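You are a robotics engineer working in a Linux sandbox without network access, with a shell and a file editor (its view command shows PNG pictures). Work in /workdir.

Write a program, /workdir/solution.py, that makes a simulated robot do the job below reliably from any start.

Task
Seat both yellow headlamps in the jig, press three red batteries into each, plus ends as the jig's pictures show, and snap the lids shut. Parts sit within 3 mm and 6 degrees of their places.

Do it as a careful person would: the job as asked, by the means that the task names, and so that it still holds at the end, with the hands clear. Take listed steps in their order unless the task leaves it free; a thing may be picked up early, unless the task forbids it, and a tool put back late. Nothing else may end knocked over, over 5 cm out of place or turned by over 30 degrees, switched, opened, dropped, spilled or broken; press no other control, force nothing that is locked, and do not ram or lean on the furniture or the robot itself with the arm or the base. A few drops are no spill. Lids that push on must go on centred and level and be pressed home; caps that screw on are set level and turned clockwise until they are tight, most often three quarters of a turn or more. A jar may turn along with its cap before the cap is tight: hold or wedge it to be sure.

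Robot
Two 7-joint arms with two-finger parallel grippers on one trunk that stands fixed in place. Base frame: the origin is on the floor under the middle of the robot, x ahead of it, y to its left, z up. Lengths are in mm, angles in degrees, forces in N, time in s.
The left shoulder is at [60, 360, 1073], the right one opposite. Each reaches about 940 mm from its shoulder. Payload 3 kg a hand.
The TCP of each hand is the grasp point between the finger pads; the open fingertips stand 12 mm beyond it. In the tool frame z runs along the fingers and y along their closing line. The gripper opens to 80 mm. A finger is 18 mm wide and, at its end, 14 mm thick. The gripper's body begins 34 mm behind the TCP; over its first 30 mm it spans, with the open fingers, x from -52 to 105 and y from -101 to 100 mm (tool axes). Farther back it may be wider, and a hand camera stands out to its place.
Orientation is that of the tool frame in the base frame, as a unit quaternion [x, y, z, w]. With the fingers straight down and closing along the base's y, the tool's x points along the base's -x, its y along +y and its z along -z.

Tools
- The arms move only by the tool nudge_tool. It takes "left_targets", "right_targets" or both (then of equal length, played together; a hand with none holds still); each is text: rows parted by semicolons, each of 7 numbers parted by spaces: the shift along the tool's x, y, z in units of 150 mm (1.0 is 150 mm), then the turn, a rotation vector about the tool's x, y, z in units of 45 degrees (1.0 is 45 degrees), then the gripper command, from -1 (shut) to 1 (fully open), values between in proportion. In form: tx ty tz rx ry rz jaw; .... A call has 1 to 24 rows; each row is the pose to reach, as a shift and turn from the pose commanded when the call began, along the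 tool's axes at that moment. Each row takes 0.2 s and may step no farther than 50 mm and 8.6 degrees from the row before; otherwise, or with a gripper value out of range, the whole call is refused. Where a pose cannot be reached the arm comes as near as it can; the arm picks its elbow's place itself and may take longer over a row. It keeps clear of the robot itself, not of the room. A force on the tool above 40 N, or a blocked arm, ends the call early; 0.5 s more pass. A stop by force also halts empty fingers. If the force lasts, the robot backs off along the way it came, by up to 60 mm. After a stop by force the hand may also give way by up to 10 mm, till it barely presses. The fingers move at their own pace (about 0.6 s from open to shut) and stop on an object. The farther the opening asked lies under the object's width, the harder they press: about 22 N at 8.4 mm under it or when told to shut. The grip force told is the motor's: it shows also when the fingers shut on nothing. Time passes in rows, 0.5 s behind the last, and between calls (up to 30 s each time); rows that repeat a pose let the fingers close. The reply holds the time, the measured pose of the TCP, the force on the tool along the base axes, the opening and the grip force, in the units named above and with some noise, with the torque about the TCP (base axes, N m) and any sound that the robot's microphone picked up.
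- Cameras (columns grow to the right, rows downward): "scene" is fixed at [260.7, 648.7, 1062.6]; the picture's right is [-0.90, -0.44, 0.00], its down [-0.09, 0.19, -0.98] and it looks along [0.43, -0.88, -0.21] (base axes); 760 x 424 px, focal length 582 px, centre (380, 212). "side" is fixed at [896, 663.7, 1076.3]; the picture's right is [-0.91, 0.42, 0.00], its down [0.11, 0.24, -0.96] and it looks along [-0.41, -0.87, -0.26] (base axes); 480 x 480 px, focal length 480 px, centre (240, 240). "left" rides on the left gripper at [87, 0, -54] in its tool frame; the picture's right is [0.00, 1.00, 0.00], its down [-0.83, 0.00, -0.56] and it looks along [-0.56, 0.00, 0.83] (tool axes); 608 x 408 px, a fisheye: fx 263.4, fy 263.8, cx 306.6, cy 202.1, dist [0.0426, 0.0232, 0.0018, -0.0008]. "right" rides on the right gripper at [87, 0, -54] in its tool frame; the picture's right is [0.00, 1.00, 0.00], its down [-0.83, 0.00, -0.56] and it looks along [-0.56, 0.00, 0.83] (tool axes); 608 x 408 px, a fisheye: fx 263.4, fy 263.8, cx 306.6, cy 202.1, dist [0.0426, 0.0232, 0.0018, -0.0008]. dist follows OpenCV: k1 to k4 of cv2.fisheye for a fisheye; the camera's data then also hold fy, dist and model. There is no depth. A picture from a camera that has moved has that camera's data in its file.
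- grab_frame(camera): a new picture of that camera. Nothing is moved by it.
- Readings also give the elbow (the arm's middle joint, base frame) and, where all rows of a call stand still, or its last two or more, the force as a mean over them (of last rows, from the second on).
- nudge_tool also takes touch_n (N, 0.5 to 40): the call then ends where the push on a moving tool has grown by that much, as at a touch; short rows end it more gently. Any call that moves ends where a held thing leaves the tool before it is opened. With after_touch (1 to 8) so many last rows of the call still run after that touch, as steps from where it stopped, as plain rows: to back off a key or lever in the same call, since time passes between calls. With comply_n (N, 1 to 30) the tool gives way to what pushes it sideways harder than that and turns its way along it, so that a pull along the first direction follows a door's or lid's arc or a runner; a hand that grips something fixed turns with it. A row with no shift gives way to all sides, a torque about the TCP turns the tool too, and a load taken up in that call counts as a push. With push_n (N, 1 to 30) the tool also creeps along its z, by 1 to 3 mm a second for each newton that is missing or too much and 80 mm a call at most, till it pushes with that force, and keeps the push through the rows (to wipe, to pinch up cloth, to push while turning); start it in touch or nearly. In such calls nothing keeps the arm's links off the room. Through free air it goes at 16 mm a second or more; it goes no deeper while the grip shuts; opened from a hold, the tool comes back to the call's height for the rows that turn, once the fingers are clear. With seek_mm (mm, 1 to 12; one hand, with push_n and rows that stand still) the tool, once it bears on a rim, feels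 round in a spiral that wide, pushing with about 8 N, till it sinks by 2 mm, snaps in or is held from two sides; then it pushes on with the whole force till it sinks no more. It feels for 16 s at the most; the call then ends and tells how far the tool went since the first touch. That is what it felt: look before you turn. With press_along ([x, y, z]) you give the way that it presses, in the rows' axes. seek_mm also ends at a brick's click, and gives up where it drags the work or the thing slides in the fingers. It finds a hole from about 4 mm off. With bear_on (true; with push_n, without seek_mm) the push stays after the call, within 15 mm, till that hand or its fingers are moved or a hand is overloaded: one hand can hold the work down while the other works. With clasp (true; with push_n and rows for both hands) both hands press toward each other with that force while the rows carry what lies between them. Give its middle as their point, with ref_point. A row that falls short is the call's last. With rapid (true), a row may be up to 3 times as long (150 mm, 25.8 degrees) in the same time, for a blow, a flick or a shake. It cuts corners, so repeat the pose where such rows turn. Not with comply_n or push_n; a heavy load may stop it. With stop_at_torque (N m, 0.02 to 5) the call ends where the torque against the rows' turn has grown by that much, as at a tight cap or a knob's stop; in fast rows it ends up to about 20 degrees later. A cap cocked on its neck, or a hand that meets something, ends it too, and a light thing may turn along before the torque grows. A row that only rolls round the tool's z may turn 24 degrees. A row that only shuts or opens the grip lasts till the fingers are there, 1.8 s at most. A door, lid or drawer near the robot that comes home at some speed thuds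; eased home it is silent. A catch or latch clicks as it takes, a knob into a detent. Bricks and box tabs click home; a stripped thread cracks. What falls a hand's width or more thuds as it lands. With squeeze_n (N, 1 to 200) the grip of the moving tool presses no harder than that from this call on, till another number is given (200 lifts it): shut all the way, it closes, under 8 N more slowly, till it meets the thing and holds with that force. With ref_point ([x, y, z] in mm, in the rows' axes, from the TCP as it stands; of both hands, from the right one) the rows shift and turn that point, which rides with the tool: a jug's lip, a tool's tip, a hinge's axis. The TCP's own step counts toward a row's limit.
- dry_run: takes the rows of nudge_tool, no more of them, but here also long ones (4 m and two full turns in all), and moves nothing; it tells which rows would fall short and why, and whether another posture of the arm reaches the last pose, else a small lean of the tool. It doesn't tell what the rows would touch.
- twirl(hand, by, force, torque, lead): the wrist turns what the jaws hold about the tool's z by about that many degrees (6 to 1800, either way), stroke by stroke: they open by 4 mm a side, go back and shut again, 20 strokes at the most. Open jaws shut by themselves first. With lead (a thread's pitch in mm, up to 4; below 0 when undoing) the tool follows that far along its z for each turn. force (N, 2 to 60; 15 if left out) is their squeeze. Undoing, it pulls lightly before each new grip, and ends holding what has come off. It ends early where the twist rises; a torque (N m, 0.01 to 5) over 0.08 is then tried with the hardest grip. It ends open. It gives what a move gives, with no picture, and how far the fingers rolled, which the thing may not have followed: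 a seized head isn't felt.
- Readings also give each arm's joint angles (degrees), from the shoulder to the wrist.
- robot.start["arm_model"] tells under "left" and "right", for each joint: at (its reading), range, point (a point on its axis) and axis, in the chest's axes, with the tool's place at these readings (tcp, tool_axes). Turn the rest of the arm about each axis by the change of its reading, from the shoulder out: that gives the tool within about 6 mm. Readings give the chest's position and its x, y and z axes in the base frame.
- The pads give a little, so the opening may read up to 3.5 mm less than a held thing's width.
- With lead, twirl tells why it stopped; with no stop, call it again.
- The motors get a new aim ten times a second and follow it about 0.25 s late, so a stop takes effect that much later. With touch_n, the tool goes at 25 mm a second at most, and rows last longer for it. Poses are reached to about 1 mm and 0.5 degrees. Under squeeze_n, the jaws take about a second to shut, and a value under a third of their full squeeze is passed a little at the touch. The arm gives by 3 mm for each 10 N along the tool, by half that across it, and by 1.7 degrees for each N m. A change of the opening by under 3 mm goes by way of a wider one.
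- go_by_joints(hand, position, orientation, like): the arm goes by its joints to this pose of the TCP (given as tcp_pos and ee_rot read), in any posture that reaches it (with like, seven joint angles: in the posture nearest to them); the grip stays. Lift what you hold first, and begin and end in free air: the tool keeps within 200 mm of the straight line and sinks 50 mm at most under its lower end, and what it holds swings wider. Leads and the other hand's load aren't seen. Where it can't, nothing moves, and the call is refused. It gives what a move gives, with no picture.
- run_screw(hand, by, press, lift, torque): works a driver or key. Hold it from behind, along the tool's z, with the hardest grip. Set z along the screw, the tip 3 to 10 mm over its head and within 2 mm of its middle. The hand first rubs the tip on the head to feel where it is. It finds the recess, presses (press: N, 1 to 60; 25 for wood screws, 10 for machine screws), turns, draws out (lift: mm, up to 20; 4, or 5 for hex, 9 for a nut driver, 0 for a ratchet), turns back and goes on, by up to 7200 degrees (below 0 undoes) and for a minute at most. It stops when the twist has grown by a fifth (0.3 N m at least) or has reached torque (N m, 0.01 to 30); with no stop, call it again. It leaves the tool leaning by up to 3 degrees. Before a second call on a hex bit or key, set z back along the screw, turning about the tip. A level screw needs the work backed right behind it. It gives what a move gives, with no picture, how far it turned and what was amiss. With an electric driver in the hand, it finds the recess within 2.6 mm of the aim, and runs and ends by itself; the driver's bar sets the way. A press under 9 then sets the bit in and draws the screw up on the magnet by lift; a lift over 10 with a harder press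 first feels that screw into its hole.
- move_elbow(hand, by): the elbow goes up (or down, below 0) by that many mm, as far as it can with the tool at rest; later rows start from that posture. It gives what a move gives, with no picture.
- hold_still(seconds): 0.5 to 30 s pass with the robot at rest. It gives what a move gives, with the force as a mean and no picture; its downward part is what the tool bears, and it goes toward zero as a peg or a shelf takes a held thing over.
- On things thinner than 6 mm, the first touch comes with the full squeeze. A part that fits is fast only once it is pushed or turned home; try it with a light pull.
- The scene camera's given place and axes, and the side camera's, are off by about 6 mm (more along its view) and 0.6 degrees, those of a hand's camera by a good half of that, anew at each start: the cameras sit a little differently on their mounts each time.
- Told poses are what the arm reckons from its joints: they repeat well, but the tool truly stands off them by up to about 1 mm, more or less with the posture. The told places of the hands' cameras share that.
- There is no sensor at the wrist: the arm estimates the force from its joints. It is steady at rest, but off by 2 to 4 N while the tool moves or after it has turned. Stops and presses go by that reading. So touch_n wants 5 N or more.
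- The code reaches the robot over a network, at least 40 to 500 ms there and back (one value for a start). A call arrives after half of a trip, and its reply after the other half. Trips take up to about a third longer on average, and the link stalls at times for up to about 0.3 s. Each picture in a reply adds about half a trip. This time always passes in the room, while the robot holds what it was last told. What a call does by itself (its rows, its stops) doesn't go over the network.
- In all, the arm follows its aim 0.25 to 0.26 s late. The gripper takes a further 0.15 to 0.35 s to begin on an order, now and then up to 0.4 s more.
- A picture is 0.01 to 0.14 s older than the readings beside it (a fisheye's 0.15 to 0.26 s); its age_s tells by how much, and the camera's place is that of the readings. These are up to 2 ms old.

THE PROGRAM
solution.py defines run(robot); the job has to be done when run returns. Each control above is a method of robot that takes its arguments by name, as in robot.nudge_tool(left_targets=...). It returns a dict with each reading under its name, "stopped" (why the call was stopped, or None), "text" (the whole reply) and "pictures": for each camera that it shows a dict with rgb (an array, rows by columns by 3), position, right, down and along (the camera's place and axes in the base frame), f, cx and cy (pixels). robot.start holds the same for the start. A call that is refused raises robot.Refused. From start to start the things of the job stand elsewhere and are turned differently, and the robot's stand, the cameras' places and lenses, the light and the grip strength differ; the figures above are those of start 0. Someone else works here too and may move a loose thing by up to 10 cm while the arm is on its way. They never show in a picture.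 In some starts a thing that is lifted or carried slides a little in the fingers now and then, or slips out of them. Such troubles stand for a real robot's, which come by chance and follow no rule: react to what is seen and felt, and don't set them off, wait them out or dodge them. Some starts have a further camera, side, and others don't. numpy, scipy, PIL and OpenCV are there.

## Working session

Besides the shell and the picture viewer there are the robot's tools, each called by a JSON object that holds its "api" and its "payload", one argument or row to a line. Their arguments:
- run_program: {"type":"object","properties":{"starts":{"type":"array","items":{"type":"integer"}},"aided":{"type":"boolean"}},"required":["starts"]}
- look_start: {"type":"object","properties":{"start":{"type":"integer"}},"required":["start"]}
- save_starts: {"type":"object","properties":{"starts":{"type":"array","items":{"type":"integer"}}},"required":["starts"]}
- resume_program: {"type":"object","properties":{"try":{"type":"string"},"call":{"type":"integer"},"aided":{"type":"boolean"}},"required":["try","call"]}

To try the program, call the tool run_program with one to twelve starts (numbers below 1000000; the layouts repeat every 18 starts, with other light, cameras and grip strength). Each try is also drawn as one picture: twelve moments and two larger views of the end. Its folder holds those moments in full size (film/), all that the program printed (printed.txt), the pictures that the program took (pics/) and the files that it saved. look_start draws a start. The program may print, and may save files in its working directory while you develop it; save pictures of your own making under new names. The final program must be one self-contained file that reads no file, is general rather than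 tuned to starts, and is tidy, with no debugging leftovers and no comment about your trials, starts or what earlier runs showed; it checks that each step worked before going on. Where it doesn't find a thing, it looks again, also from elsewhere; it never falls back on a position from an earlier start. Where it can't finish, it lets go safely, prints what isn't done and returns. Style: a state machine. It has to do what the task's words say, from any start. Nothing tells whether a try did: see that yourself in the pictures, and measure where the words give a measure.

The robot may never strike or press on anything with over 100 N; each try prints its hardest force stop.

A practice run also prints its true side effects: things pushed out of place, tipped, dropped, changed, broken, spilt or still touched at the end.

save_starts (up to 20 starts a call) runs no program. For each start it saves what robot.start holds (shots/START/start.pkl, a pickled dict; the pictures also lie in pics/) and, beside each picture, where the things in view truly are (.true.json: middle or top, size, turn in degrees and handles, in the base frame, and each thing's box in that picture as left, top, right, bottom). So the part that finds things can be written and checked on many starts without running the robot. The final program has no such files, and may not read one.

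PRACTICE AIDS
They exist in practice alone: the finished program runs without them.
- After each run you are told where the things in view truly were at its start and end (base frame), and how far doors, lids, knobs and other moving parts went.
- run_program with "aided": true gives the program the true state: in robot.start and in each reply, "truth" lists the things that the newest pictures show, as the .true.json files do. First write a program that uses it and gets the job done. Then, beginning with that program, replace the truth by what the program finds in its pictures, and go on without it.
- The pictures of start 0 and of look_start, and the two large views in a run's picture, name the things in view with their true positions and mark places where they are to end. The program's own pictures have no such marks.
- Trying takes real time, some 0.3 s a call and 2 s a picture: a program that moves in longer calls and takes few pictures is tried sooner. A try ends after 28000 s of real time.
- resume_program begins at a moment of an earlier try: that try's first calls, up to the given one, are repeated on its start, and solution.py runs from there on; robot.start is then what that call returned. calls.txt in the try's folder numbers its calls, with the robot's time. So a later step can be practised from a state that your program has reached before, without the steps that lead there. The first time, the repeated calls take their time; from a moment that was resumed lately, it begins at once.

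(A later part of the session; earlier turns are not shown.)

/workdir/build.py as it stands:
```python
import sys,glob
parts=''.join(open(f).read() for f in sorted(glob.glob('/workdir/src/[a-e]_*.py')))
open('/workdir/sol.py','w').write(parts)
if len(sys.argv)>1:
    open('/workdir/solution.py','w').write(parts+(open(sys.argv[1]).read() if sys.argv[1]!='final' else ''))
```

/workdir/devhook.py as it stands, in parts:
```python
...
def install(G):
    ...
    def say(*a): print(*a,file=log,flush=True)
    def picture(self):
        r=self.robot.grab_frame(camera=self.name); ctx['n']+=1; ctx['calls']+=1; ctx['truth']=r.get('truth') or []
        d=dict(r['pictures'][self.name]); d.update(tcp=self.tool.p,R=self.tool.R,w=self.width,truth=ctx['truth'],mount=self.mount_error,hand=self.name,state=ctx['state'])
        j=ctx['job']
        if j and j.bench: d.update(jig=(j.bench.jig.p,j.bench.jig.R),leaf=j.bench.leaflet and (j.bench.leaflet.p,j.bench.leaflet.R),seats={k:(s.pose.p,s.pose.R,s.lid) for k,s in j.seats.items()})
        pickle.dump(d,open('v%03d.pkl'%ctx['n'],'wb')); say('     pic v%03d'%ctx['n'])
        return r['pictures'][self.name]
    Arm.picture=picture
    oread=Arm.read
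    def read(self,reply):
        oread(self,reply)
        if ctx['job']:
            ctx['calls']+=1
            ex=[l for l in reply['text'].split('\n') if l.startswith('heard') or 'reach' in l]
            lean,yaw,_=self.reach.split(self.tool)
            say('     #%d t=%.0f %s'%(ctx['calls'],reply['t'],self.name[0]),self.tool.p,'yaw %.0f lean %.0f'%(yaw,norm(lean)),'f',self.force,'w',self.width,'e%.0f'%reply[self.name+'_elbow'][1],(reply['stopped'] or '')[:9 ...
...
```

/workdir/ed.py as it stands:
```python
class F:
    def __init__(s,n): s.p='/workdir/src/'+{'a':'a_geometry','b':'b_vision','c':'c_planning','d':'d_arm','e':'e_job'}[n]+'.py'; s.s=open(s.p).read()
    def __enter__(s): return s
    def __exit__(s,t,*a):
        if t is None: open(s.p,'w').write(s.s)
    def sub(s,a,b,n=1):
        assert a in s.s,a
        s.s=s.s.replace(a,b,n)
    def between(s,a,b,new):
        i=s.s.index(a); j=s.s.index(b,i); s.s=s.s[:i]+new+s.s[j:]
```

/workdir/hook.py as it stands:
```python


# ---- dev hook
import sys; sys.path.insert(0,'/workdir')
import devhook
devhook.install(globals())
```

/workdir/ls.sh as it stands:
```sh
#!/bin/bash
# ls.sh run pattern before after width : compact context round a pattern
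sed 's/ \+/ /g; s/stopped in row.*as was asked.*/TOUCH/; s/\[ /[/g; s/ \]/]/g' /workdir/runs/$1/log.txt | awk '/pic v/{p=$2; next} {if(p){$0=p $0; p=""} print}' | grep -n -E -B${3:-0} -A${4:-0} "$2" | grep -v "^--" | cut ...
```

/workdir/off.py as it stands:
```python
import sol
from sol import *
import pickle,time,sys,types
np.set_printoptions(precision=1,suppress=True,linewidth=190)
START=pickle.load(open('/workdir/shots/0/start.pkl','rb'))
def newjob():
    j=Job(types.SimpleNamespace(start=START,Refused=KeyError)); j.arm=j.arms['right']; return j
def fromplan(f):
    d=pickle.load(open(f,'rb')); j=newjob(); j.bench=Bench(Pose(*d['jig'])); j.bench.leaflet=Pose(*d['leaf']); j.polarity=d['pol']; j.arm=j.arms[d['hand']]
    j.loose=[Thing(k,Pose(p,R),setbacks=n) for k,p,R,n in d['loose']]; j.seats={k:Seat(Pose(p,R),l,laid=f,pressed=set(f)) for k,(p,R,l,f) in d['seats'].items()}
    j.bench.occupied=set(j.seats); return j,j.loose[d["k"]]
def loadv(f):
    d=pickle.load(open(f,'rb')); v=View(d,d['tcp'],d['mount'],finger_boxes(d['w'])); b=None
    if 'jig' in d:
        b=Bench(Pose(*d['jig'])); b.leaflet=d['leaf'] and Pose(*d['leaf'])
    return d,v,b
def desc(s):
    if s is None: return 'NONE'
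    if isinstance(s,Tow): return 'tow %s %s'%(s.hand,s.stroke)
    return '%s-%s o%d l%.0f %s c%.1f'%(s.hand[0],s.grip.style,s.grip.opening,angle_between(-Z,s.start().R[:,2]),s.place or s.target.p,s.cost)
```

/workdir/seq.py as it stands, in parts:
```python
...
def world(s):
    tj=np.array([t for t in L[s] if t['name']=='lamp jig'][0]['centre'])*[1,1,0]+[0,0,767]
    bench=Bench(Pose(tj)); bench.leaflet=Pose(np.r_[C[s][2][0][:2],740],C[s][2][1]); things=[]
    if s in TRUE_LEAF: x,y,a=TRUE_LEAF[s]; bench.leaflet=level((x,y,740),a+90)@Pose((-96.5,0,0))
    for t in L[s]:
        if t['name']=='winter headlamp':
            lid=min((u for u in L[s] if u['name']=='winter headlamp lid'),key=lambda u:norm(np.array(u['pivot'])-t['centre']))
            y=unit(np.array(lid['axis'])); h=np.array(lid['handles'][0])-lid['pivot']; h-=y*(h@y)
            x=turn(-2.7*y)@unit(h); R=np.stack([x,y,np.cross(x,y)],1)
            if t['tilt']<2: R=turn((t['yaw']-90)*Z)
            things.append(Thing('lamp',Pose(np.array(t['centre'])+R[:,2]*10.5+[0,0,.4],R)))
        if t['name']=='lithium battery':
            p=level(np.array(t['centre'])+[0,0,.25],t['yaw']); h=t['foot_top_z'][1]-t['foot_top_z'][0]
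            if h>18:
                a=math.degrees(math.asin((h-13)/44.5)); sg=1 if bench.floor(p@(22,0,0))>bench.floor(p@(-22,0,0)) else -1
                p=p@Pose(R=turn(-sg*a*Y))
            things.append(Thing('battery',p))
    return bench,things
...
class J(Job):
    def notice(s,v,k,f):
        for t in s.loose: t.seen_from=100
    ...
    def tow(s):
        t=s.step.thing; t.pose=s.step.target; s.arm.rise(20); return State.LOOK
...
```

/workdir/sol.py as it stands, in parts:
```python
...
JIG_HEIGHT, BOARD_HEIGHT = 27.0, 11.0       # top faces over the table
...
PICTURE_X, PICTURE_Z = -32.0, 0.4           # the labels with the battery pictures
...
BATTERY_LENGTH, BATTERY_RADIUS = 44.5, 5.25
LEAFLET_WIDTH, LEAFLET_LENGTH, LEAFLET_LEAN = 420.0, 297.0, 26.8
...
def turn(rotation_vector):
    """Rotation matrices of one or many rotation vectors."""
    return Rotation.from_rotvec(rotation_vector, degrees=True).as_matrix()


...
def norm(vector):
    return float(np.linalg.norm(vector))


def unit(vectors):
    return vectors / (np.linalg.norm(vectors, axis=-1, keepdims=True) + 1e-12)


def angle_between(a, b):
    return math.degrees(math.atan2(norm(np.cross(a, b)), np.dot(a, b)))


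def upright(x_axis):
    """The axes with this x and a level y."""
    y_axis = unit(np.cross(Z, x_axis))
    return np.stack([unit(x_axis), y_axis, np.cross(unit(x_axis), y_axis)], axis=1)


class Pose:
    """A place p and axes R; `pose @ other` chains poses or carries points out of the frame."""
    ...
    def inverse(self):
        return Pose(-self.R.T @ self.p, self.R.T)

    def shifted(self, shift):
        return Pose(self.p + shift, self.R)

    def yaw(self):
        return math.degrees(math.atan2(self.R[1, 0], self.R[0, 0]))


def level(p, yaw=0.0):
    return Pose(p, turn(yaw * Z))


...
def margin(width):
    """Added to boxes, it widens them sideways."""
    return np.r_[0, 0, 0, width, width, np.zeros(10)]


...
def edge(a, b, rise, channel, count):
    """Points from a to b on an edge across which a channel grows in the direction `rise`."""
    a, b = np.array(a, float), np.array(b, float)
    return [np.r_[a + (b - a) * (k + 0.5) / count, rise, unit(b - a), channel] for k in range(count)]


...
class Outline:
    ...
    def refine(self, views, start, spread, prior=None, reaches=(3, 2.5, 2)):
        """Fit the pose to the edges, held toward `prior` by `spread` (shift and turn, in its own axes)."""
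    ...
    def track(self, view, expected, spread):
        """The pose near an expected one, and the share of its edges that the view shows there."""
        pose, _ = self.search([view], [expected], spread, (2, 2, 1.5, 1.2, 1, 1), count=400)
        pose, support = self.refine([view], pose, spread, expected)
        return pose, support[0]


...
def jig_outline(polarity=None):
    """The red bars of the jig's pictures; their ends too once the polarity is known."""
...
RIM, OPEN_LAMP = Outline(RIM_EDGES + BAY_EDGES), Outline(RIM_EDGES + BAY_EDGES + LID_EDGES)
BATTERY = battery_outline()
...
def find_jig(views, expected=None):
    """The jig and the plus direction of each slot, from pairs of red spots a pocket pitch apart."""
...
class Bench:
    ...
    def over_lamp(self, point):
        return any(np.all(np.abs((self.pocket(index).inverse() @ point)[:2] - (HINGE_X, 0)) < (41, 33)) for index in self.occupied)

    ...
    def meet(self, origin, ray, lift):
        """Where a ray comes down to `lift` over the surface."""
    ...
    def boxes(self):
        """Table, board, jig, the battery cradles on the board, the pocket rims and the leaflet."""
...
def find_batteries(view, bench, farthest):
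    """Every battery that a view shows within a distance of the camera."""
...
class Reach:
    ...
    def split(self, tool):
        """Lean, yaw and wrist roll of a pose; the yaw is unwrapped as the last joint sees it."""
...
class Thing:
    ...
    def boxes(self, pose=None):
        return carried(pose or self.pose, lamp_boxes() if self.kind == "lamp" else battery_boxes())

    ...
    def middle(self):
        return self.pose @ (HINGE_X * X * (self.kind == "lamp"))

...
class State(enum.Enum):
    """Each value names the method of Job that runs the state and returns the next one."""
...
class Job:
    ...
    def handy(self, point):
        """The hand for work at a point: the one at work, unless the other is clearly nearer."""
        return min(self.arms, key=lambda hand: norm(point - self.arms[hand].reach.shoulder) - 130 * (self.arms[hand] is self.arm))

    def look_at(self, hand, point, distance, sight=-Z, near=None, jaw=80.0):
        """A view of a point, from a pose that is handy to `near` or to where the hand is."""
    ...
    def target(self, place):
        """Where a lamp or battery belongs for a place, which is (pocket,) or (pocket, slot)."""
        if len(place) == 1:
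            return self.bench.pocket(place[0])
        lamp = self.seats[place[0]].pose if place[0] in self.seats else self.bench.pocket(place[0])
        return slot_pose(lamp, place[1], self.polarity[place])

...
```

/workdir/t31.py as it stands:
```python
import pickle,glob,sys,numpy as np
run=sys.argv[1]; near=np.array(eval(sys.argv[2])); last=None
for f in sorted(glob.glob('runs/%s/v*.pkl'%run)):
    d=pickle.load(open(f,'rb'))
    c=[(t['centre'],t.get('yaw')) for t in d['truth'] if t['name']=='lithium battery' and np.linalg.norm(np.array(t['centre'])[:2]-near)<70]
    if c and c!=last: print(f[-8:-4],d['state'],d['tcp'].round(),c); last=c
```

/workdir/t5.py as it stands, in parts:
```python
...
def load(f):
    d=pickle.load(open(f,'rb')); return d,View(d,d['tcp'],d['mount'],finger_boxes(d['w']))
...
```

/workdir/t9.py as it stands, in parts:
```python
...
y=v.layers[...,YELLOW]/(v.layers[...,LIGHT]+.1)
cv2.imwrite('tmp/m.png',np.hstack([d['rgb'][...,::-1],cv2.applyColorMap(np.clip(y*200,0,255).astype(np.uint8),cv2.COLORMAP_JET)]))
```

```bash
cd /workdir && cat > e2.py <<'E'
from ed import F
with F('a') as f:
    f.sub("LEAFLET_WIDTH, LEAFLET_LENGTH, LEAFLET_LEAN = 420.0, 297.0, 26.8","LEAFLET_WIDTH, LEAFLET_LENGTH, LEAFLET_LEAN = 420.0, 297.0, 30.0\nLEAFLET_EDGE = 4.0                          # height of its face's lower edge over the table")
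with F('b') as f:
    f.sub("(edge((2, side * LEAFLET_WIDTH / 2, 4), (55, side * LEAFLET_WIDTH / 2, 109)","(edge((2, side * LEAFLET_WIDTH / 2, 3.5), (60, side * LEAFLET_WIDTH / 2, 104)")
    f.sub("table @ level((x, y, 0), yaw) for x in range(110, 230, 8)","table @ level((x, y, LEAFLET_EDGE), yaw) for x in range(106, 230, 8)")
    f.sub('''            if across[1] > 0.5 and 100 < distance < 500:
                guess = Pose(view.camera.p + distance * (a + b) / 2, upright(np.cross(across, Z)))
                guesses.append((view, guess @ Pose((-PICTURE_X, 0, 0))))
''','''            middle = view.camera.p + distance * (a + b) / 2
            if across[1] > 0.5 and 100 < distance < 500 and (not expected or abs(middle[2] - expected.p[2]) < 10):
                guesses.append((view, Pose(middle, upright(np.cross(across, Z))) @ Pose((-PICTURE_X, 0, 0))))
''')
    f.sub('''        pose, support = BATTERY.refine([view], pose, np.r_[5, 5, 1.5, 0, 4, 10])
        if support[0] > 0.55 and all(norm(pose.p - other.p) > 8 for other in found):
''','''        sight = unit(pose.p - view.camera.p)
        pose = Pose(bench.meet(view.camera.p, sight, BATTERY_RADIUS), pose.R)
        pose, support = BATTERY.refine([view], pose, np.r_[5, 5, 1.5, 0, 4, 10])
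        if support[0] > 0.55 and all(norm(np.cross(sight, other.p - view.camera.p)) > 6 for other in found):
''')
with F('c') as f:
    f.sub('''    def __init__(self, reaches, bench, obstacles):
        self.reaches, self.bench = reaches, bench
        self.tight, self.roomy = obstacles + margin(0.7), obstacles + margin(2.5)''','''    def __init__(self, reaches, bench, obstacles, room):
        self.reaches, self.bench = reaches, bench
        self.tight, self.roomy = obstacles + margin(0.7), obstacles + margin(room)''')
    f.sub('''    def outline(self):
        return OPEN_LAMP''','''    def mismatch(self, other):
        """Under 1 where two sightings may be of the same thing."""
        apart = norm((self.middle() - other.middle())[:2])
        if self.kind == "lamp":
            return apart / 45
        return apart / (24 if abs(self.pose.R[:, 0] @ other.pose.R[:, 0]) > 0.9 else 14)

    def outline(self):
        return OPEN_LAMP''')
with F('e') as f:
    f.sub('''    CHOOSE = "choose"
''','''    CHECK_JIG = "check_jig"
    CHOOSE = "choose"
''')
    f.sub("self.setbacks, self.searches, self.stalled = 0, 0, False","self.setbacks, self.searches, self.stalled, self.jig_in_doubt = 0, 0, False, False")
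    f.sub('''    def planner(self, ignore=None, extra=()):
        rows = [self.bench.boxes(), *extra] + [''','''    def planner(self, ignore=None, room=2.5):
        rows = [self.bench.boxes()] + [''')
    f.sub("self.bench, np.vstack(rows))","self.bench, np.vstack(rows), room)")
    f.sub('''            twin = min(known, key=lambda thing: norm(thing.middle() - fresh.middle()), default=None)
            if twin and norm(twin.middle() - fresh.middle()) < (45 if kind == "lamp" else 18):''','''            twin = min(known, key=fresh.mismatch, default=None)
            if twin and fresh.mismatch(twin) < 1:''')
    f.sub('''    def measure_seat(self, view, pocket):''','''    def measure_jig(self, view, expected, spread):
        """The jig stands loose on its board, so it is measured anew where a view shows its pictures."""
        pose, support = jig_outline(self.polarity).track(view, expected, np.r_[spread, spread, 0, 0, 0, spread / 3])
        if support > 0.35:
            self.bench.jig = pose

    def measure_seat(self, view, pocket):''')
    f.sub('''        for view in views + close:
            self.notice(view, "lamp", 560)
            self.notice(view, "battery", 520)
''','''        for view in views + close:
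            self.notice(view, "lamp", 560)
            self.notice(view, "battery", 520)
        self.notice(self.look_at(self.arm.name, self.bench.table @ (85, 0, BOARD_HEIGHT), 220), "battery", 330)
''')
    f.sub('''"""Calibrate the cameras, then find the jig, its pictures and the leaflet."""''','''"""Calibrate the cameras, find the jig, its pictures, the leaflet and the parts, and look behind the jig."""''')
    f.sub('''    def choose(self):''','''    def check_jig(self):
        """After a setback near the jig, see whether it still stands where it did."""
        before, self.jig_in_doubt = self.bench.jig, False
        sight = turn(137 * self.setbacks * Z) @ (0.25, 0, -1)
        view = self.look_at(self.handy(before.p), before @ (PICTURE_X, 0, 0), 220, sight)
        found = find_jig([view], before)
        if found:
            self.measure_jig(view, Pose(np.r_[found[0].p[:2], before.p[2]], found[0].R), 2)
            for seat in self.seats.values():
                seat.pose = self.bench.jig @ before.inverse() @ seat.pose
        return State.CHOOSE

    def choose(self):''')
    f.sub('''        self.thing = self.step = None
        for self.pocket, seat''','''        self.thing = self.step = None
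        if self.jig_in_doubt:
            return State.CHECK_JIG
        for self.pocket, seat''')
    f.sub("or thing.setbacks < 3 and self.bench.under_lids","or thing.setbacks < 3 + len(self.seats) and self.bench.under_lids")
    f.sub('(thing.setbacks, thing.kind == "lamp", not self','(thing.kind == "lamp", thing.setbacks, not self')
    f.sub('''        """The next step for a thing: to its place if possible, else to a handier spot, else a tow."""
        planner = self.planner(ignore=thing)''','''        """The next step for a thing: to its place if possible, else to a handier spot, else a tow.
        After a setback, grips with more room are preferred."""
        planner = self.planner(ignore=thing, room=2.5 + 2 * (thing.setbacks % 3))''')
    f.sub('''        """A thing that seems to lie flat is fitted again at the height of the surface under it."""''','''        """A thing that seems to lie flat, or too low, is fitted again at the height of the surface under it."""''')
    f.sub('''        if pose.p[2] < height + 2.5 and angle_between(pose.R[:, 2], Z) < 6 and not self.bench.over_lamp(pose.p):''',
          '''        if pose.p[2] < height + (2.5 if angle_between(pose.R[:, 2], Z) < 6 else -2) and not self.bench.over_lamp(pose.p):''')
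    f.sub('''            jig, support = jig_outline(self.polarity).track(view, self.bench.jig, np.r_[1.5, 1.5, 0, 0, 0, 0.2])
            self.bench.jig = jig if support > 0.35 else self.bench.jig
''','''            self.measure_jig(view, self.bench.jig, 1.2)
''')
    f.sub("if seek and arm.tool.p[2] > tool.p[2] + 1.5:","if seek and arm.tool.p[2] > tool.p[2] + tolerance:")
    f.sub('''        lamp.pose, support = OPEN_LAMP.track(view, self.bench.pocket''','''        self.measure_jig(view, self.bench.jig, 2.5)
        lamp.pose, support = OPEN_LAMP.track(view, self.bench.pocket''')
    f.sub('''        if self.thing:
            self.thing.setbacks += 1
''','''        if self.thing:
            self.thing.setbacks += 1
        self.jig_in_doubt |= norm(arm.tool.p - self.bench.jig.p) < 170
''')
E
python e2.py; python build.py
sed -i 's/bench.leaflet=Pose(np.r_\[C\[s\]\[2\]\[0\]\[:2\],740\],C\[s\]\[2\]\[1\])/bench.leaflet=Pose(np.r_[C[s][2][0][:2],744],C[s][2][1])@Pose((-4,0,0))/; s/@Pose((-96.5,0,0))/@Pose((-100.5,0,4))/' seq.py; sed -n 40,70p seq.py; timeout 550 python seq.py 2>&1 | cut -c1-200 | tail -30
```

```text
        r=Job.aim(s); s.out.append('%s %s: %s'%(s.thing.kind[0],(s.bench.jig.inverse()@s.thing.pose.p)[:2].round().astype(int),desc(s.step))); return r
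    def tow(s):
        t=s.step.thing; t.pose=s.step.target; s.arm.rise(20); return State.LOOK
    def check_lid(s):
        seat=s.seats[s.pocket]; sol.lid_angle=lambda v,l:0 if seat.latched else seat.lid
        return Job.check_lid(s)
def dry(s,bt=None,verbose=False):
    j=J(types.SimpleNamespace(start=START,Refused=KeyError)); j.arm=j.arms['right']; j.bench,j.loose=bt or world(s); j.out=[]
    for a in j.arms.values(): a.tool=a.reach.rest
    j.polarity={(p,k):(1,-1,1)[k] for p in (0,1) for k in (0,1,2)}
    msgs=[]; sol.print=lambda *a:msgs.append(' '.join(map(str,a))); t0=time.time(); j.run()
    bad=[m for m in msgs if m.startswith(('Setback','Not'))]
    print(s,j.bench.jig.p[:2],'%.0fs'%(time.time()-t0),'steps',len(j.out),'tows',sum('tow' in o for o in j.out),sorted(set(bad)),len(bad),flush=True)
    if verbose: print('   '+'\n   '.join(j.out))
    return j
if __name__=='__main__':
    a=[int(x) for x in sys.argv[1:] if x!='v']
    for s in a or range(18): dry(s,verbose='v' in sys.argv)
0 [718. -80.] 23s steps 10 tows 0 [] 0
1 [718. 120.] 27s steps 11 tows 0 [] 0
2 [768. -30.] 22s steps 13 tows 2 [] 0
3 [718.  20.] 23s steps 8 tows 0 [] 0
4 [718.  20.] 28s steps 9 tows 0 [] 0
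5 [718.  20.] 21s steps 10 tows 1 [] 0
6 [717.  20.] 16s steps 10 tows 0 [] 0
7 [718. -80.] 20s steps 9 tows 0 [] 0
8 [718. -30.] 26s steps 10 tows 0 [] 0
9 [818.  70.] 25s steps 9 tows 0 [] 0
10 [717.  70.] 30s steps 10 tows 0 [] 0
11 [767. -30.] 28s steps 13 tows 0 [] 0
12 [718.  20.] 35s steps 13 tows 0 [] 0
13 [718.  70.] 34s steps 11 tows 0 [] 0
14 [768.  70.] 20s steps 11 tows 0 [] 0
15 [718. -80.] 24s steps 10 tows 1 [] 0
16 [718.  20.] 21s steps 10 tows 0 [] 0
17 [718.  20.] 26s steps 12 tows 1 [] 0
```

```bash
cd /workdir && cat > t35.py <<'E'
from off import *
import glob
tot=gh=dup=0; err=[]
for run in ('022_start5','022_start6','022_start7','022_start8'):
    for f in sorted(glob.glob('runs/%s/v*.pkl'%run))[:14]:
        d,v,b=loadv(f)
        if not b or not b.leaflet or d['state'] not in('locate','search','look'): continue
        T=np.array([t['centre'] for t in d['truth'] if t['name']=='lithium battery'])
        found=find_batteries(v,b,520 if d['state']=='locate' else 300); ids=[]
        for p in found:
            e=np.linalg.norm(T-p.p,axis=1) if len(T) else np.array([99]); tot+=1
            if e.min()>25: gh+=1; print('ghost',f,p.p)
            else: err.append(e.min()); ids.append(e.argmin())
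        dup+=len(ids)-len(set(ids))
print(tot,gh,dup,np.percentile(err,[50,80,95,100]))
# jig relocation with a wrong expectation
for f in ['022_start8/v012','022_start8/v020','022_start8/v037','022_start6/v040','022_start6/v051','022_start7/v045']:
    d,v,b=loadv('runs/%s.pkl'%f); tj=[t for t in d['truth'] if t['name']=='lamp jig']
    out=[]
    for sh in ((0,0,0),(8,-5,0),(-50,60,0),(49,0,0)):
        r=find_jig([v],b.jig.shifted(sh)); out.append(r and (r[0].p.round().tolist(),round(r[0].yaw())))
    print(f,d['state'],tj and (tj[0]['centre'],tj[0]['yaw']),out)
E
python t35.py
python - <<'E'
s=open('/workdir/devhook.py').read()
s=s.replace("""        j=ctx['job']
        if j and j.bench: d.update""","""        j=ctx['job']
        for t in ctx['truth']:
            if t['name'] in('lithium battery','winter headlamp','lamp jig') and t['centre'][2]<(772 if j and j.bench else 999):
                c=np.array(t['centre']); old=ctx.setdefault(t['name'],[])
                if all(norm(c-o)>4 for o in old):
                    if ctx['n']>2 and not (j.step and getattr(j.step,'target',None) and norm(j.step.target.p-c)<15) and all(norm(x.pose.p[:2]-c[:2])>6 for x in j.loose): say('     MOVED',t['name'],c)
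                    old.append(c)
        if j and j.bench: d.update""")
open('/workdir/devhook.py','w').write(s)
E
python build.py hook.py
```

```text
74 0 0 [ 1.6  2.5  7.  17.7]
022_start8/v012 seat_lamp ([712.0, -30.0, 762.0], -88.0) [([713.0, -30.0, 767.0], 2), None, None, None]
022_start8/v020 seat_lamp ([709.0, -31.0, 762.0], -86.0) [None, None, None, None]
022_start8/v037 inspect ([709.0, -31.0, 762.0], -86.0) [([711.0, -31.0, 767.0], 4), ([711.0, -31.0, 767.0], 4), ([711.0, -31.0, 767.0], 4), ([711.0, -31.0, 767.0], 4)]
022_start6/v040 aim ([718.0, 20.0, 762.0], -90.0) [None, None, None, None]
022_start6/v051 check_lid ([718.0, 20.0, 762.0], -90.0) [([719.0, 20.0, 768.0], 0), ([719.0, 20.0, 768.0], 0), ([719.0, 20.0, 768.0], 0), ([719.0, 20.0, 768.0], 0)]
022_start7/v045 inspect ([718.0, -81.0, 762.0], -90.0) [([719.0, -82.0, 767.0], -1), ([719.0, -82.0, 767.0], -1), None, None]
```

{"api": "run_program", "payload": {
  "starts": [23,27,10,11,12,13],
  "aided": true
}}

```text
start 23: the program ran to its end; ended at 613 s after 273 calls; force stops 0; side effects: none; picture: runs/023_start23/film.png
truly, at the start (base frame, mm): winter headlamp middle [653.0, 227.0, 761.0], turned 116.0 degrees; lithium battery middle [580.0, 50.0, 745.0], turned 147.0 degrees; lithium battery middle [823.0, -212.0, 756.0], turned -98.0 degrees; lithium battery middle [702.0, -262.0, 745.0], turned 5.0 degrees; winter headlamp middle [792.0, 260.0, 758.0], turned 13.0 degrees; lithium battery middle [644.0, -272.0, 745.0], turned 1.0 degrees; lithium battery middle [621.0, -94.0, 756.0], turned 23.0 degrees; lithium battery middle [818.0, -19.0, 756.0], turned -166.0 degrees; headlamp button middle [634.0, 218.0, 760.0], slid to -0.0 (shut 0.0, open 2.0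); winter headlamp lid middle [690.0, 245.0, 768.0], turned to 180.0 degrees (shut 0.0, open 180.0); battery contact spring middle [653.0, 201.0, 768.0], slid to -0.0 (shut 0.0, open 3.0); battery contact spring middle [674.0, 212.0, 768.0], slid to -0.0 (shut 0.0, open 3.0); headlamp button middle [786.0, 278.0, 749.0], slid to -0.0 (shut 0.0, open 2.0); winter headlamp lid middle [802.0, 225.0, 779.0], turned to 180.0 degrees (shut 0.0, open 180.0); battery contact spring middle [814.0, 267.0, 762.0], slid to -0.0 (shut 0.0, open 3.0); lamp jig middle [718.0, 20.0, 762.0], turned -90.0 degrees
truly, at the end (base frame, mm): winter headlamp middle [736.0, -30.0, 777.0], turned 90.0 degrees; lithium battery middle [735.0, 69.0, 782.0], turned -90.0 degrees; lithium battery middle [748.0, -30.0, 782.0], turned 90.0 degrees; lithium battery middle [724.0, 70.0, 782.0], turned 90.0 degrees; winter headlamp middle [736.0, 69.0, 777.0], turned 90.0 degrees; lithium battery middle [748.0, 70.0, 782.0], turned 90.0 degrees; lithium battery middle [736.0, -31.0, 782.0], turned -90.0 degrees; lithium battery middle [723.0, -30.0, 782.0], turned 90.0 degrees
truly, parts that move: headlamp button slides from 0 (shut) to 2 (open) mm: -0 at the start, -0 to -0 on the way, -0 at the end; winter headlamp lid turns from 0 (shut) to 180 (open) degrees: 180 at the start, 180 to 180 on the way, 180 at the end; battery contact spring slides from 0 (shut) to 3 (open) mm: -0 at the start, -0 to 1.6 on the way, 1.4 at the end; winter headlamp lid turns from 0 (shut) to 180 (open) degrees: 180 at the start, 180 to 180 on the way, 180 at the end; winter headlamp lid turns from 0 (shut) to 180 (open) degrees: 180 at the start, -0 to 180 on the way, -0 at the end; winter headlamp lid turns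 from 0 (shut) to 180 (open) degrees: 180 at the start, 180 to 180 on the way, 180 at the end; winter headlamp lid turns from 0 (shut) to 180 (open) degrees: 180 at the start, 180 to 180 on the way, 180 at the end; winter headlamp lid turns from 0 (shut) to 180 (open) degrees: 180 at the start, -0 to 180 on the way, -0 at the end
A battery is moved to a handier spot.
A headlamp is seated.
A headlamp is seated.
A battery is pressed in.
A battery is pressed in.
A battery is pressed in.
A battery is pressed in.
Drawing a battery clear of its neighbours.
A battery is pressed in.
A battery is pressed in.
A lid is snapped shut.
A lid is snapped shut.
Both headlamps are loaded and shut.

start 27: the program ran to its end; ended at 593 s after 269 calls; force stops 0; side effects: none; picture: runs/023_start27/film.png
truly, at the start (base frame, mm): winter headlamp middle [668.0, 274.0, 750.0], turned 63.0 degrees; lithium battery middle [665.0, 77.0, 745.0], turned 48.0 degrees; lithium battery middle [786.0, -158.0, 756.0], turned -32.0 degrees; lithium battery middle [668.0, -176.0, 745.0], turned -67.0 degrees; winter headlamp middle [816.0, 253.0, 761.0], turned 27.0 degrees; lithium battery middle [763.0, -82.0, 756.0], turned 16.0 degrees; lithium battery middle [732.0, -50.0, 756.0], turned 6.0 degrees; lithium battery middle [667.0, -40.0, 745.0], turned 58.0 degrees; headlamp button middle [649.0, 284.0, 749.0], slid to -0.0 (shut 0.0, open 2.0); winter headlamp lid middle [704.0, 255.0, 757.0], turned to 180.0 degrees (shut 0.0, open 180.0); headlamp button middle [806.0, 272.0, 760.0], slid to -0.0 (shut 0.0, open 2.0); winter headlamp lid middle [835.0, 216.0, 768.0], turned to 180.0 degrees (shut 0.0, open 180.0)
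truly, at the end (base frame, mm): winter headlamp middle [835.0, 21.0, 777.0], turned 90.0 degrees; lithium battery middle [823.0, 121.0, 782.0], turned 90.0 degrees; lithium battery middle [823.0, 22.0, 782.0], turned 90.0 degrees; lithium battery middle [848.0, 22.0, 782.0], turned 90.0 degrees; winter headlamp middle [835.0, 121.0, 777.0], turned 90.0 degrees; lithium battery middle [835.0, 120.0, 782.0], turned -90.0 degrees; lithium battery middle [848.0, 121.0, 782.0], turned 90.0 degrees; lithium battery middle [835.0, 20.0, 782.0], turned -90.0 degrees; door middle [200.0, -622.0, 999.0], turned to 0.0 degrees (shut 0.0, open 100.0)
truly, parts that move: headlamp button slides from 0 (shut) to 2 (open) mm: -0 at the start, -0 to -0 on the way, -0 at the end; winter headlamp lid turns from 0 (shut) to 180 (open) degrees: 180 at the start, 180 to 180 on the way, 180 at the end; winter headlamp lid turns from 0 (shut) to 180 (open) degrees: 180 at the start, 180 to 180 on the way, 180 at the end; door turns from 0 (shut) to 100 (open) degrees: 0 at the start, 0 to 0 on the way, 0 at the end; battery contact spring slides from 0 (shut) to 3 (open) mm: -0 at the start, -0 to 1.6 on the way, 1.4 at the end; winter headlamp lid turns from 0 (shut) to 180 (open) degrees: 180 at the start, -0 to 180 on the way, -0 at the end; winter headlamp lid turns from 0 (shut) to 180 (open) degrees: 180 at the start, 180 to 180 on the way, 180 at the end; winter headlamp lid turns from 0 (shut) to 180 (open) degrees: 180 at the start, 180 to 180 on the way, 180 at the end
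A headlamp is seated.
A headlamp is seated.
A battery is pressed in.
A battery is pressed in.
A battery is pressed in.
A battery is pressed in.
A battery is moved to a handier spot.
A battery is pressed in.
A battery is pressed in.
Setback in SWING_LID: the fingers met something on their way to the lid
A lid is snapped shut.
A lid is snapped shut.
Both headlamps are loaded and shut.

start 10: the program ran to its end; ended at 543 s after 275 calls; force stops 0; side effects: none; picture: runs/023_start10/film.png
truly, at the start (base frame, mm): winter headlamp middle [642.0, 307.0, 759.0], turned -93.0 degrees; lithium battery middle [592.0, 107.0, 745.0], turned -118.0 degrees; lithium battery middle [801.0, -213.0, 745.0], turned 3.0 degrees; lithium battery middle [718.0, -182.0, 756.0], turned 2.0 degrees; winter headlamp middle [637.0, 208.0, 762.0], turned -3.0 degrees; lithium battery middle [704.0, -104.0, 756.0], turned 69.0 degrees; lithium battery middle [568.0, -120.0, 745.0], turned 93.0 degrees; lithium battery middle [598.0, -2.0, 745.0], turned -142.0 degrees; winter headlamp lid middle [601.0, 312.0, 765.0], turned to 180.0 degrees (shut 0.0, open 180.0); battery contact spring middle [641.0, 288.0, 773.0], slid to -0.0 (shut 0.0, open 3.0); lamp jig middle [717.0, 70.0, 762.0], turned -90.0 degrees; lamp kit board middle [725.0, 50.0, 751.0], turned -90.0 degrees; headlamp button middle [638.0, 229.0, 760.0], slid to -0.0 (shut 0.0, open 2.0); winter headlamp lid middle [635.0, 167.0, 768.0], turned to 180.0 degrees (shut 0.0, open 180.0); headlamp button middle [664.0, 306.0, 758.0], slid to -0.0 (shut 0.0, open 2.0)
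truly, at the end (base frame, mm): winter headlamp middle [737.0, 120.0, 777.0], turned 90.0 degrees; lithium battery middle [738.0, 18.0, 782.0], turned -90.0 degrees; lithium battery middle [749.0, 121.0, 782.0], turned 90.0 degrees; lithium battery middle [725.0, 121.0, 782.0], turned 90.0 degrees; winter headlamp middle [738.0, 19.0, 777.0], turned 90.0 degrees; lithium battery middle [725.0, 20.0, 782.0], turned 90.0 degrees; lithium battery middle [737.0, 119.0, 782.0], turned -90.0 degrees; lithium battery middle [749.0, 20.0, 782.0], turned 90.0 degrees; headlamp button middle [716.0, 120.0, 776.0], slid to -0.0 (shut 0.0, open 2.0); winter headlamp lid middle [737.0, 120.0, 792.0], turned to -0.0 degrees (shut 0.0, open 180.0); door middle [100.0, -622.0, 999.0], turned to 0.0 degrees (shut 0.0, open 100.0)
truly, parts that move: winter headlamp lid turns from 0 (shut) to 180 (open) degrees: 180 at the start, 180 to 180 on the way, 180 at the end; battery contact spring slides from 0 (shut) to 3 (open) mm: -0 at the start, -0 to 1.6 on the way, 1.4 at the end; headlamp button slides from 0 (shut) to 2 (open) mm: -0 at the start, -0 to -0 on the way, -0 at the end; winter headlamp lid turns from 0 (shut) to 180 (open) degrees: 180 at the start, 180 to 180 on the way, 180 at the end; door turns from 0 (shut) to 100 (open) degrees: 0 at the start, 0 to 0 on the way, 0 at the end; winter headlamp lid turns from 0 (shut) to 180 (open) degrees: 180 at the start, -0 to 180 on the way, -0 at the end; winter headlamp lid turns from 0 (shut) to 180 (open) degrees: 180 at the start, 180 to 180 on the way, 180 at the end; winter headlamp lid turns from 0 (shut) to 180 (open) degrees: 180 at the start, 180 to 180 on the way, 180 at the end
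A lamp is no longer where it was seen.
A headlamp is seated.
A headlamp is seated.
A battery is pressed in.
A battery is moved to a handier spot.
A battery is pressed in.
A battery is moved to a handier spot.
A battery is pressed in.
A battery is pressed in.
A battery is pressed in.
A battery is pressed in.
A lid is snapped shut.
A lid is snapped shut.
Both headlamps are loaded and shut.

start 11: the program ran to its end; ended at 654 s after 317 calls; force stops 0; side effects: none; picture: runs/023_start11/film.png
truly, at the start (base frame, mm): winter headlamp middle [625.0, -59.0, 750.0], turned 14.0 degrees; lithium battery middle [879.0, -142.0, 756.0], turned -105.0 degrees; lithium battery middle [640.0, 48.0, 745.0], turned 142.0 degrees; lithium battery middle [782.0, 132.0, 756.0], turned -96.0 degrees; winter headlamp middle [835.0, 238.0, 750.0], turned -120.0 degrees; lithium battery middle [748.0, -266.0, 756.0], turned -151.0 degrees; lithium battery middle [642.0, -246.0, 745.0], turned -164.0 degrees; lithium battery middle [793.0, -155.0, 756.0], turned 178.0 degrees; winter headlamp lid middle [635.0, -99.0, 757.0], turned to 180.0 degrees (shut 0.0, open 180.0); winter headlamp lid middle [800.0, 259.0, 757.0], turned to 180.0 degrees (shut 0.0, open 180.0); headlamp button middle [620.0, -38.0, 749.0], slid to -0.0 (shut 0.0, open 2.0); lamp jig middle [767.0, -30.0, 762.0], turned -90.0 degrees; lamp kit board middle [775.0, -50.0, 751.0], turned -90.0 degrees
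truly, at the end (base frame, mm): winter headlamp middle [786.0, -80.0, 777.0], turned 90.0 degrees; lithium battery middle [774.0, -79.0, 782.0], turned 90.0 degrees; lithium battery middle [774.0, 19.0, 782.0], turned 90.0 degrees; lithium battery middle [786.0, 18.0, 782.0], turned -90.0 degrees; winter headlamp middle [786.0, 19.0, 777.0], turned 90.0 degrees; lithium battery middle [797.0, -79.0, 782.0], turned 90.0 degrees; lithium battery middle [798.0, 19.0, 782.0], turned 90.0 degrees; lithium battery middle [786.0, -80.0, 782.0], turned -90.0 degrees
truly, parts that move: winter headlamp lid turns from 0 (shut) to 180 (open) degrees: 180 at the start, 180 to 180 on the way, 180 at the end; winter headlamp lid turns from 0 (shut) to 180 (open) degrees: 180 at the start, 180 to 180 on the way, 180 at the end; headlamp button slides from 0 (shut) to 2 (open) mm: -0 at the start, -0 to -0 on the way, -0 at the end; brown carton left bottom flap turns from 90 (shut) to 0 (open) degrees: 0 at the start, 0 to 0 on the way, 0 at the end; brown carton front bottom flap turns from 90 (shut) to 0 (open) degrees: 0 at the start, 0 to 0 on the way, 0 at the end; battery contact spring slides from 0 (shut) to 3 (open) mm: -0 at the start, -0 to 1.6 on the way, 1.4 at the end; winter headlamp lid turns from 0 (shut) to 180 (open) degrees: 180 at the start, -0 to 180 on the way, 30.1 at the end; brown carton back bottom flap turns from 90 (shut) to 0 (open) degrees: 0 at the start, 0 to 0 on the way, 0 at the end
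A battery is moved to a handier spot.
A headlamp is seated.
A lamp is moved to a handier spot.
A headlamp is seated.
A battery is pressed in.
A battery is moved to a handier spot.
A battery is pressed in.
A battery is pressed in.
A battery is pressed in.
A battery is moved to a handier spot.
A battery is pressed in.
A battery is moved to a handier spot.
A battery is pressed in.
A lid is snapped shut.
A lid is snapped shut.
Both headlamps are loaded and shut.

start 12: the program ran to its end; ended at 705 s after 335 calls; force stops 0; side effects: none; picture: runs/023_start12/film.png
truly, at the start (base frame, mm): winter headlamp middle [630.0, 189.0, 761.0], turned -89.0 degrees; lithium battery middle [610.0, -191.0, 752.0], turned 166.0 degrees; lithium battery middle [631.0, -138.0, 756.0], turned 30.0 degrees; lithium battery middle [768.0, -108.0, 756.0], turned 21.0 degrees; winter headlamp middle [758.0, 287.0, 750.0], turned 148.0 degrees; lithium battery middle [815.0, 82.0, 756.0], turned 54.0 degrees; lithium battery middle [603.0, -69.0, 745.0], turned -56.0 degrees; lithium battery middle [799.0, -276.0, 745.0], turned 167.0 degrees; winter headlamp lid middle [589.0, 189.0, 768.0], turned to 180.0 degrees (shut 0.0, open 180.0); lamp jig middle [718.0, 20.0, 762.0], turned -90.0 degrees; lamp kit board middle [725.0, 0.0, 751.0], turned -90.0 degrees; headlamp button middle [747.0, 268.0, 749.0], slid to -0.0 (shut 0.0, open 2.0); battery contact spring middle [771.0, 264.0, 757.0], slid to -0.0 (shut 0.0, open 3.0); winter headlamp lid middle [779.0, 322.0, 757.0], turned to 180.0 degrees (shut 0.0, open 180.0); battery contact spring middle [784.0, 285.0, 757.0], slid to -0.0 (shut 0.0, open 3.0)
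truly, at the end (base frame, mm): winter headlamp middle [736.0, -31.0, 777.0], turned 90.0 degrees; lithium battery middle [724.0, 72.0, 782.0], turned 90.0 degrees; lithium battery middle [736.0, 70.0, 782.0], turned -90.0 degrees; lithium battery middle [748.0, -30.0, 782.0], turned 90.0 degrees; winter headlamp middle [736.0, 71.0, 777.0], turned 90.0 degrees; lithium battery middle [736.0, -32.0, 782.0], turned -90.0 degrees; lithium battery middle [724.0, -30.0, 782.0], turned 90.0 degrees; lithium battery middle [748.0, 72.0, 782.0], turned 90.0 degrees
truly, parts that move: winter headlamp lid turns from 0 (shut) to 180 (open) degrees: 180 at the start, 180 to 180 on the way, 180 at the end; headlamp button slides from 0 (shut) to 2 (open) mm: -0 at the start, -0 to -0 on the way, -0 at the end; battery contact spring slides from 0 (shut) to 3 (open) mm: -0 at the start, -0 to 1.6 on the way, 1.4 at the end; winter headlamp lid turns from 0 (shut) to 180 (open) degrees: 180 at the start, 180 to 180 on the way, 180 at the end; winter headlamp lid turns from 0 (shut) to 180 (open) degrees: 180 at the start, -0 to 180 on the way, -0 at the end; winter headlamp lid turns from 0 (shut) to 180 (open) degrees: 180 at the start, -0 to 180 on the way, -0 at the end; winter headlamp lid turns from 0 (shut) to 180 (open) degrees: 180 at the start, 180 to 180 on the way, 180 at the end; winter headlamp lid turns from 0 (shut) to 180 (open) degrees: 180 at the start, 180 to 180 on the way, 180 at the end
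A battery is moved to a handier spot.
A battery is moved to a handier spot.
A headlamp is seated.
A lamp is no longer where it was seen.
A headlamp is seated.
A battery is pressed in.
A battery is moved to a handier spot.
A battery is pressed in.
A battery is pressed in.
A battery is moved to a handier spot.
A battery is pressed in.
A battery is moved to a handier spot.
A battery is pressed in.
A battery is pressed in.
A lid is snapped shut.
A lid is snapped shut.
Both headlamps are loaded and shut.

start 13: the program ran to its end; ended at 688 s after 293 calls; force stops 0; side effects: none; picture: runs/023_start13/film.png
truly, at the start (base frame, mm): winter headlamp middle [641.0, 298.0, 761.0], turned 69.0 degrees; lithium battery middle [755.0, -234.0, 745.0], turned -86.0 degrees; lithium battery middle [674.0, -248.0, 745.0], turned 125.0 degrees; lithium battery middle [833.0, -222.0, 745.0], turned -101.0 degrees; winter headlamp middle [778.0, 321.0, 756.0], turned -171.0 degrees; lithium battery middle [584.0, 25.0, 745.0], turned -154.0 degrees; lithium battery middle [621.0, 113.0, 756.0], turned 155.0 degrees; lithium battery middle [633.0, -162.0, 756.0], turned 165.0 degrees; headlamp button middle [621.0, 306.0, 760.0], slid to -0.0 (shut 0.0, open 2.0); battery contact spring middle [644.0, 272.0, 768.0], slid to -0.0 (shut 0.0, open 3.0); winter headlamp lid middle [679.0, 283.0, 768.0], turned to 180.0 degrees (shut 0.0, open 180.0); lamp jig middle [718.0, 70.0, 762.0], turned -90.0 degrees; lamp kit board middle [725.0, 50.0, 751.0], turned -90.0 degrees; headlamp button middle [781.0, 300.0, 761.0], slid to -0.0 (shut 0.0, open 2.0); winter headlamp lid middle [771.0, 361.0, 750.0], turned to 179.1 degrees (shut 0.0, open 180.0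); battery contact spring middle [802.0, 315.0, 766.0], slid to -0.0 (shut 0.0, open 3.0)
truly, at the end (base frame, mm): winter headlamp middle [736.0, 20.0, 777.0], turned 90.0 degrees; lithium battery middle [736.0, 119.0, 782.0], turned -90.0 degrees; lithium battery middle [748.0, 120.0, 782.0], turned 90.0 degrees; lithium battery middle [724.0, 120.0, 782.0], turned 90.0 degrees; winter headlamp middle [736.0, 119.0, 777.0], turned 90.0 degrees; lithium battery middle [736.0, 19.0, 782.0], turned -90.0 degrees; headlamp button middle [714.0, 119.0, 776.0], slid to -0.0 (shut 0.0, open 2.0); winter headlamp lid middle [735.0, 119.0, 792.0], turned to -0.0 degrees (shut 0.0, open 180.0); door middle [100.0, -622.0, 999.0], turned to 0.0 degrees (shut 0.0, open 100.0)
truly, parts that move: headlamp button slides from 0 (shut) to 2 (open) mm: -0 at the start, -0 to -0 on the way, -0 at the end; battery contact spring slides from 0 (shut) to 3 (open) mm: -0 at the start, -0 to 1.6 on the way, 1.4 at the end; winter headlamp lid turns from 0 (shut) to 180 (open) degrees: 180 at the start, 180 to 180 on the way, 180 at the end; winter headlamp lid turns from 0 (shut) to 180 (open) degrees: 179.1 at the start, 179.1 to 179.1 on the way, 179.1 at the end; door turns from 0 (shut) to 100 (open) degrees: 0 at the start, 0 to 0 on the way, 0 at the end; winter headlamp lid turns from 0 (shut) to 180 (open) degrees: 180 at the start, -0 to 180 on the way, -0 at the end; winter headlamp lid turns from 0 (shut) to 180 (open) degrees: 180 at the start, 180 to 180 on the way, 180 at the end; winter headlamp lid turns from 0 (shut) to 180 (open) degrees: 180 at the start, -0 to 180 on the way, -0 at the end
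A headlamp is seated.
A headlamp is seated.
A battery is pressed in.
A battery is moved to a handier spot.
A battery is pressed in.
A battery is moved to a handier spot.
A battery is pressed in.
A battery is moved to a handier spot.
A battery is pressed in.
A battery is pressed in.
A battery is pressed in.
A lid is snapped shut.
A lid is snapped shut.
Both headlamps are loaded and shut.
```

```bash
cd /workdir; cat > endsheet.py <<'E'
import sys,glob,cv2,numpy as np
ims=[]
for r in sorted(glob.glob('runs/%s_*'%sys.argv[1])):
    im=cv2.imread(r+'/film.png'); a=im[620:980,0:640]; b=im[600:1000,640:1280]
    def crop(x):
        h=x.astype(int); m=(h[...,0]>200)&(h[...,2]>200)&(h[...,1]<90)
        ys,xs=np.nonzero(m)
        cy,cx=(int(ys.mean()),int(xs.mean())) if len(ys) else (x.shape[0]//2,x.shape[1]//2)
        return cv2.resize(cv2.getRectSubPix(x,(130,80),(cx,cy)),(260,160),interpolation=cv2.INTER_CUBIC)
    t=np.hstack([crop(a),crop(b)]); cv2.putText(t,r.split('_')[1],(3,14),0,.5,(0,0,255),2); ims.append(t)
while len(ims)%2: ims.append(np.zeros_like(ims[0]))
cv2.imwrite('tmp/m.png',np.vstack([np.hstack(ims[k:k+2]) for k in range(0,len(ims),2)]))
E
python endsheet.py 023; for r in runs/022_start[678] runs/023_*; do echo $r; grep -E "^ +lid " $r/log.txt | tail -1 | cut -c1-150; grep MOVED $r/log.txt; done; ./ls.sh 023_start27 "!!" 4 0 170
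```

```text
runs/022_start6
     lid 0.0 [([735.0, 70.0, 792.0], -0.0), ([735.0, -31.0, 792.0], -0.0)]
runs/022_start7
     lid 0.0 [([736.0, -30.0, 792.0], -0.0), ([735.0, -131.0, 792.0], -0.0)]
runs/022_start8
     lid 0.0 [([723.0, 19.0, 792.0], -0.0), ([731.0, -80.0, 792.0], -0.0)]
runs/023_start10
     lid 0.0 [([737.0, 120.0, 792.0], -0.0), ([737.0, 19.0, 792.0], -0.0)]
runs/023_start11
     lid 0.0 [([785.0, 19.0, 792.0], -0.0), ([785.0, -80.0, 792.0], -0.0)]
runs/023_start12
     lid 0.0 [([735.0, 71.0, 792.0], -0.0), ([736.0, -31.0, 792.0], -0.0)]
     MOVED lithium battery [567. -51. 745.]
runs/023_start13
     lid 0.0 [([735.0, 119.0, 792.0], -0.0), ([735.0, 20.0, 792.0], -0.0)]
runs/023_start23
     lid 0.0 [([735.0, 69.0, 792.0], -0.0), ([735.0, -30.0, 792.0], -0.0)]
runs/023_start27
     lid 0.0 [([835.0, 21.0, 792.0], -0.0), ([835.0, 121.0, 792.0], -0.0)]
     MOVED lamp jig [818.  70. 762.]
372- #203 t=441 r [449.5 -349.8 1030.5] yaw 0 lean 0 f [-1.2 1.3 -2.] w 30.0 e-352 
373- #204 t=446 l [794.1 164.5 868.7] yaw -146 lean 16 f [-2.2 0. -0.7] w 76.0 e319 
374- #205 t=448 l [876.4 120.1 832.1] yaw -180 lean 20 f [-1.6 -3.1 -2.3] w 76.0 e289 
375- #206 t=451 l [875.8 119.1 803.5] yaw -180 lean 20 f [-1.2 2.3 1.8] w 76.0 e285 TOUCH
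376: !! Setback('the fingers met something on their way to the lid')
```

View /workdir/tmp/m.png

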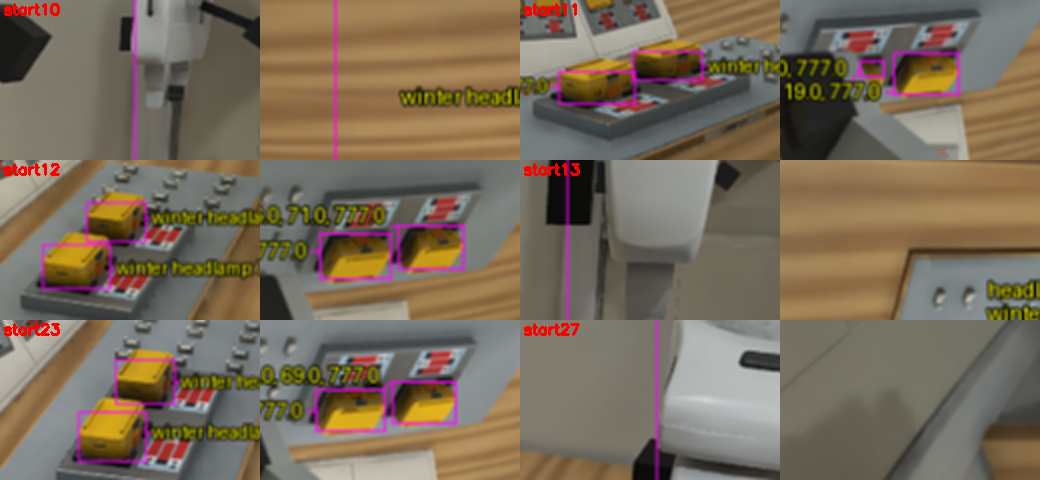

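```bash
cd /workdir && python t31.py 023_start12 "(590,-60)"; ./ls.sh 023_start12 "MOVED" 5 4 150; cat > endtruth.py <<'E'
import sys,glob,pickle
for r in sorted(glob.glob('runs/%s_*'%sys.argv[1])):
    for f in sorted(glob.glob(r+'/v*.pkl'))[::-1]:
        T=pickle.load(open(f,'rb'))['truth']; B=[(*[int(x) for x in t['centre']],int(t['yaw'])) for t in T if t['name']=='lithium battery']
        if len(B)==6: print(r,f[-8:-4],sorted(B)); break
E
python endtruth.py 023 | grep start13; sed -i 's/m=(h\[...,0\]>200)&(h\[...,2\]>200)&(h\[...,1\]<90)/m=cv2.erode(((h[...,2]>110)\&(h[...,0]*4<h[...,2])\&(h[...,1]>.6*h[...,2])\&(h[...,1]<.9*h[...,2])).astype(np.uint8),np.ones((4,4)))/' endsheet.py
```

```text
v001 locate [ 450.  269. 1053.] [([603.0, -69.0, 745.0], -56.0)]
v034 carry [564. -50. 787.] [([567.0, -50.0, 777.0], 0.0)]
v035 look [ 574. -104.  848.] [([567.0, -51.0, 745.0], 0.0)]
188- #133 t=276 l [563.9 -50.5 794.8] yaw 0 lean 15 f [-0.1 2.2 -1.3] w 18.9 e135 
189-choose@133 [('b', 800, -280, 744, 0), ('b', 608, -198, 743, 0), ('b', 631, -139, 755, 0), ('b', 696, -150, 754, 0), ('b', 574, -51, 745, 0)]
190-look [573.8 -50.6 744.7]
191- plan left ends open 57 (0, 0) cost 0.1 2.4s
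192- #134 t=282 l [574.3 -103.6 847.9] yaw -90 lean 1 f [2.7 -1.1 -1.5] w 79.6 e187 
193: MOVED lithium battery [567. -51. 745.]
194-v035 plan left ends open 57 (0, 0) cost 0.1 2.3s
195-aim 
196- #136 t=287 l [566.9 -50.2 786.4] yaw -90 lean 0 f [2.2 1.6 -3.7] w 57.5 e193 
197-v036 tri [566.9 -50.6 744.7] -> [567.3 -50.4 745.9] yaw 0 tilt 2 [85. 95.] TRUE [567.0, -51.0, 745.0] y0.0 t0
runs/023_start13 v056 [(724, 20, 782, 90), (724, 120, 782, 90), (736, 19, 782, -90), (736, 119, 782, -90), (747, 20, 782, 90), (748, 120, 782, 90)]
```

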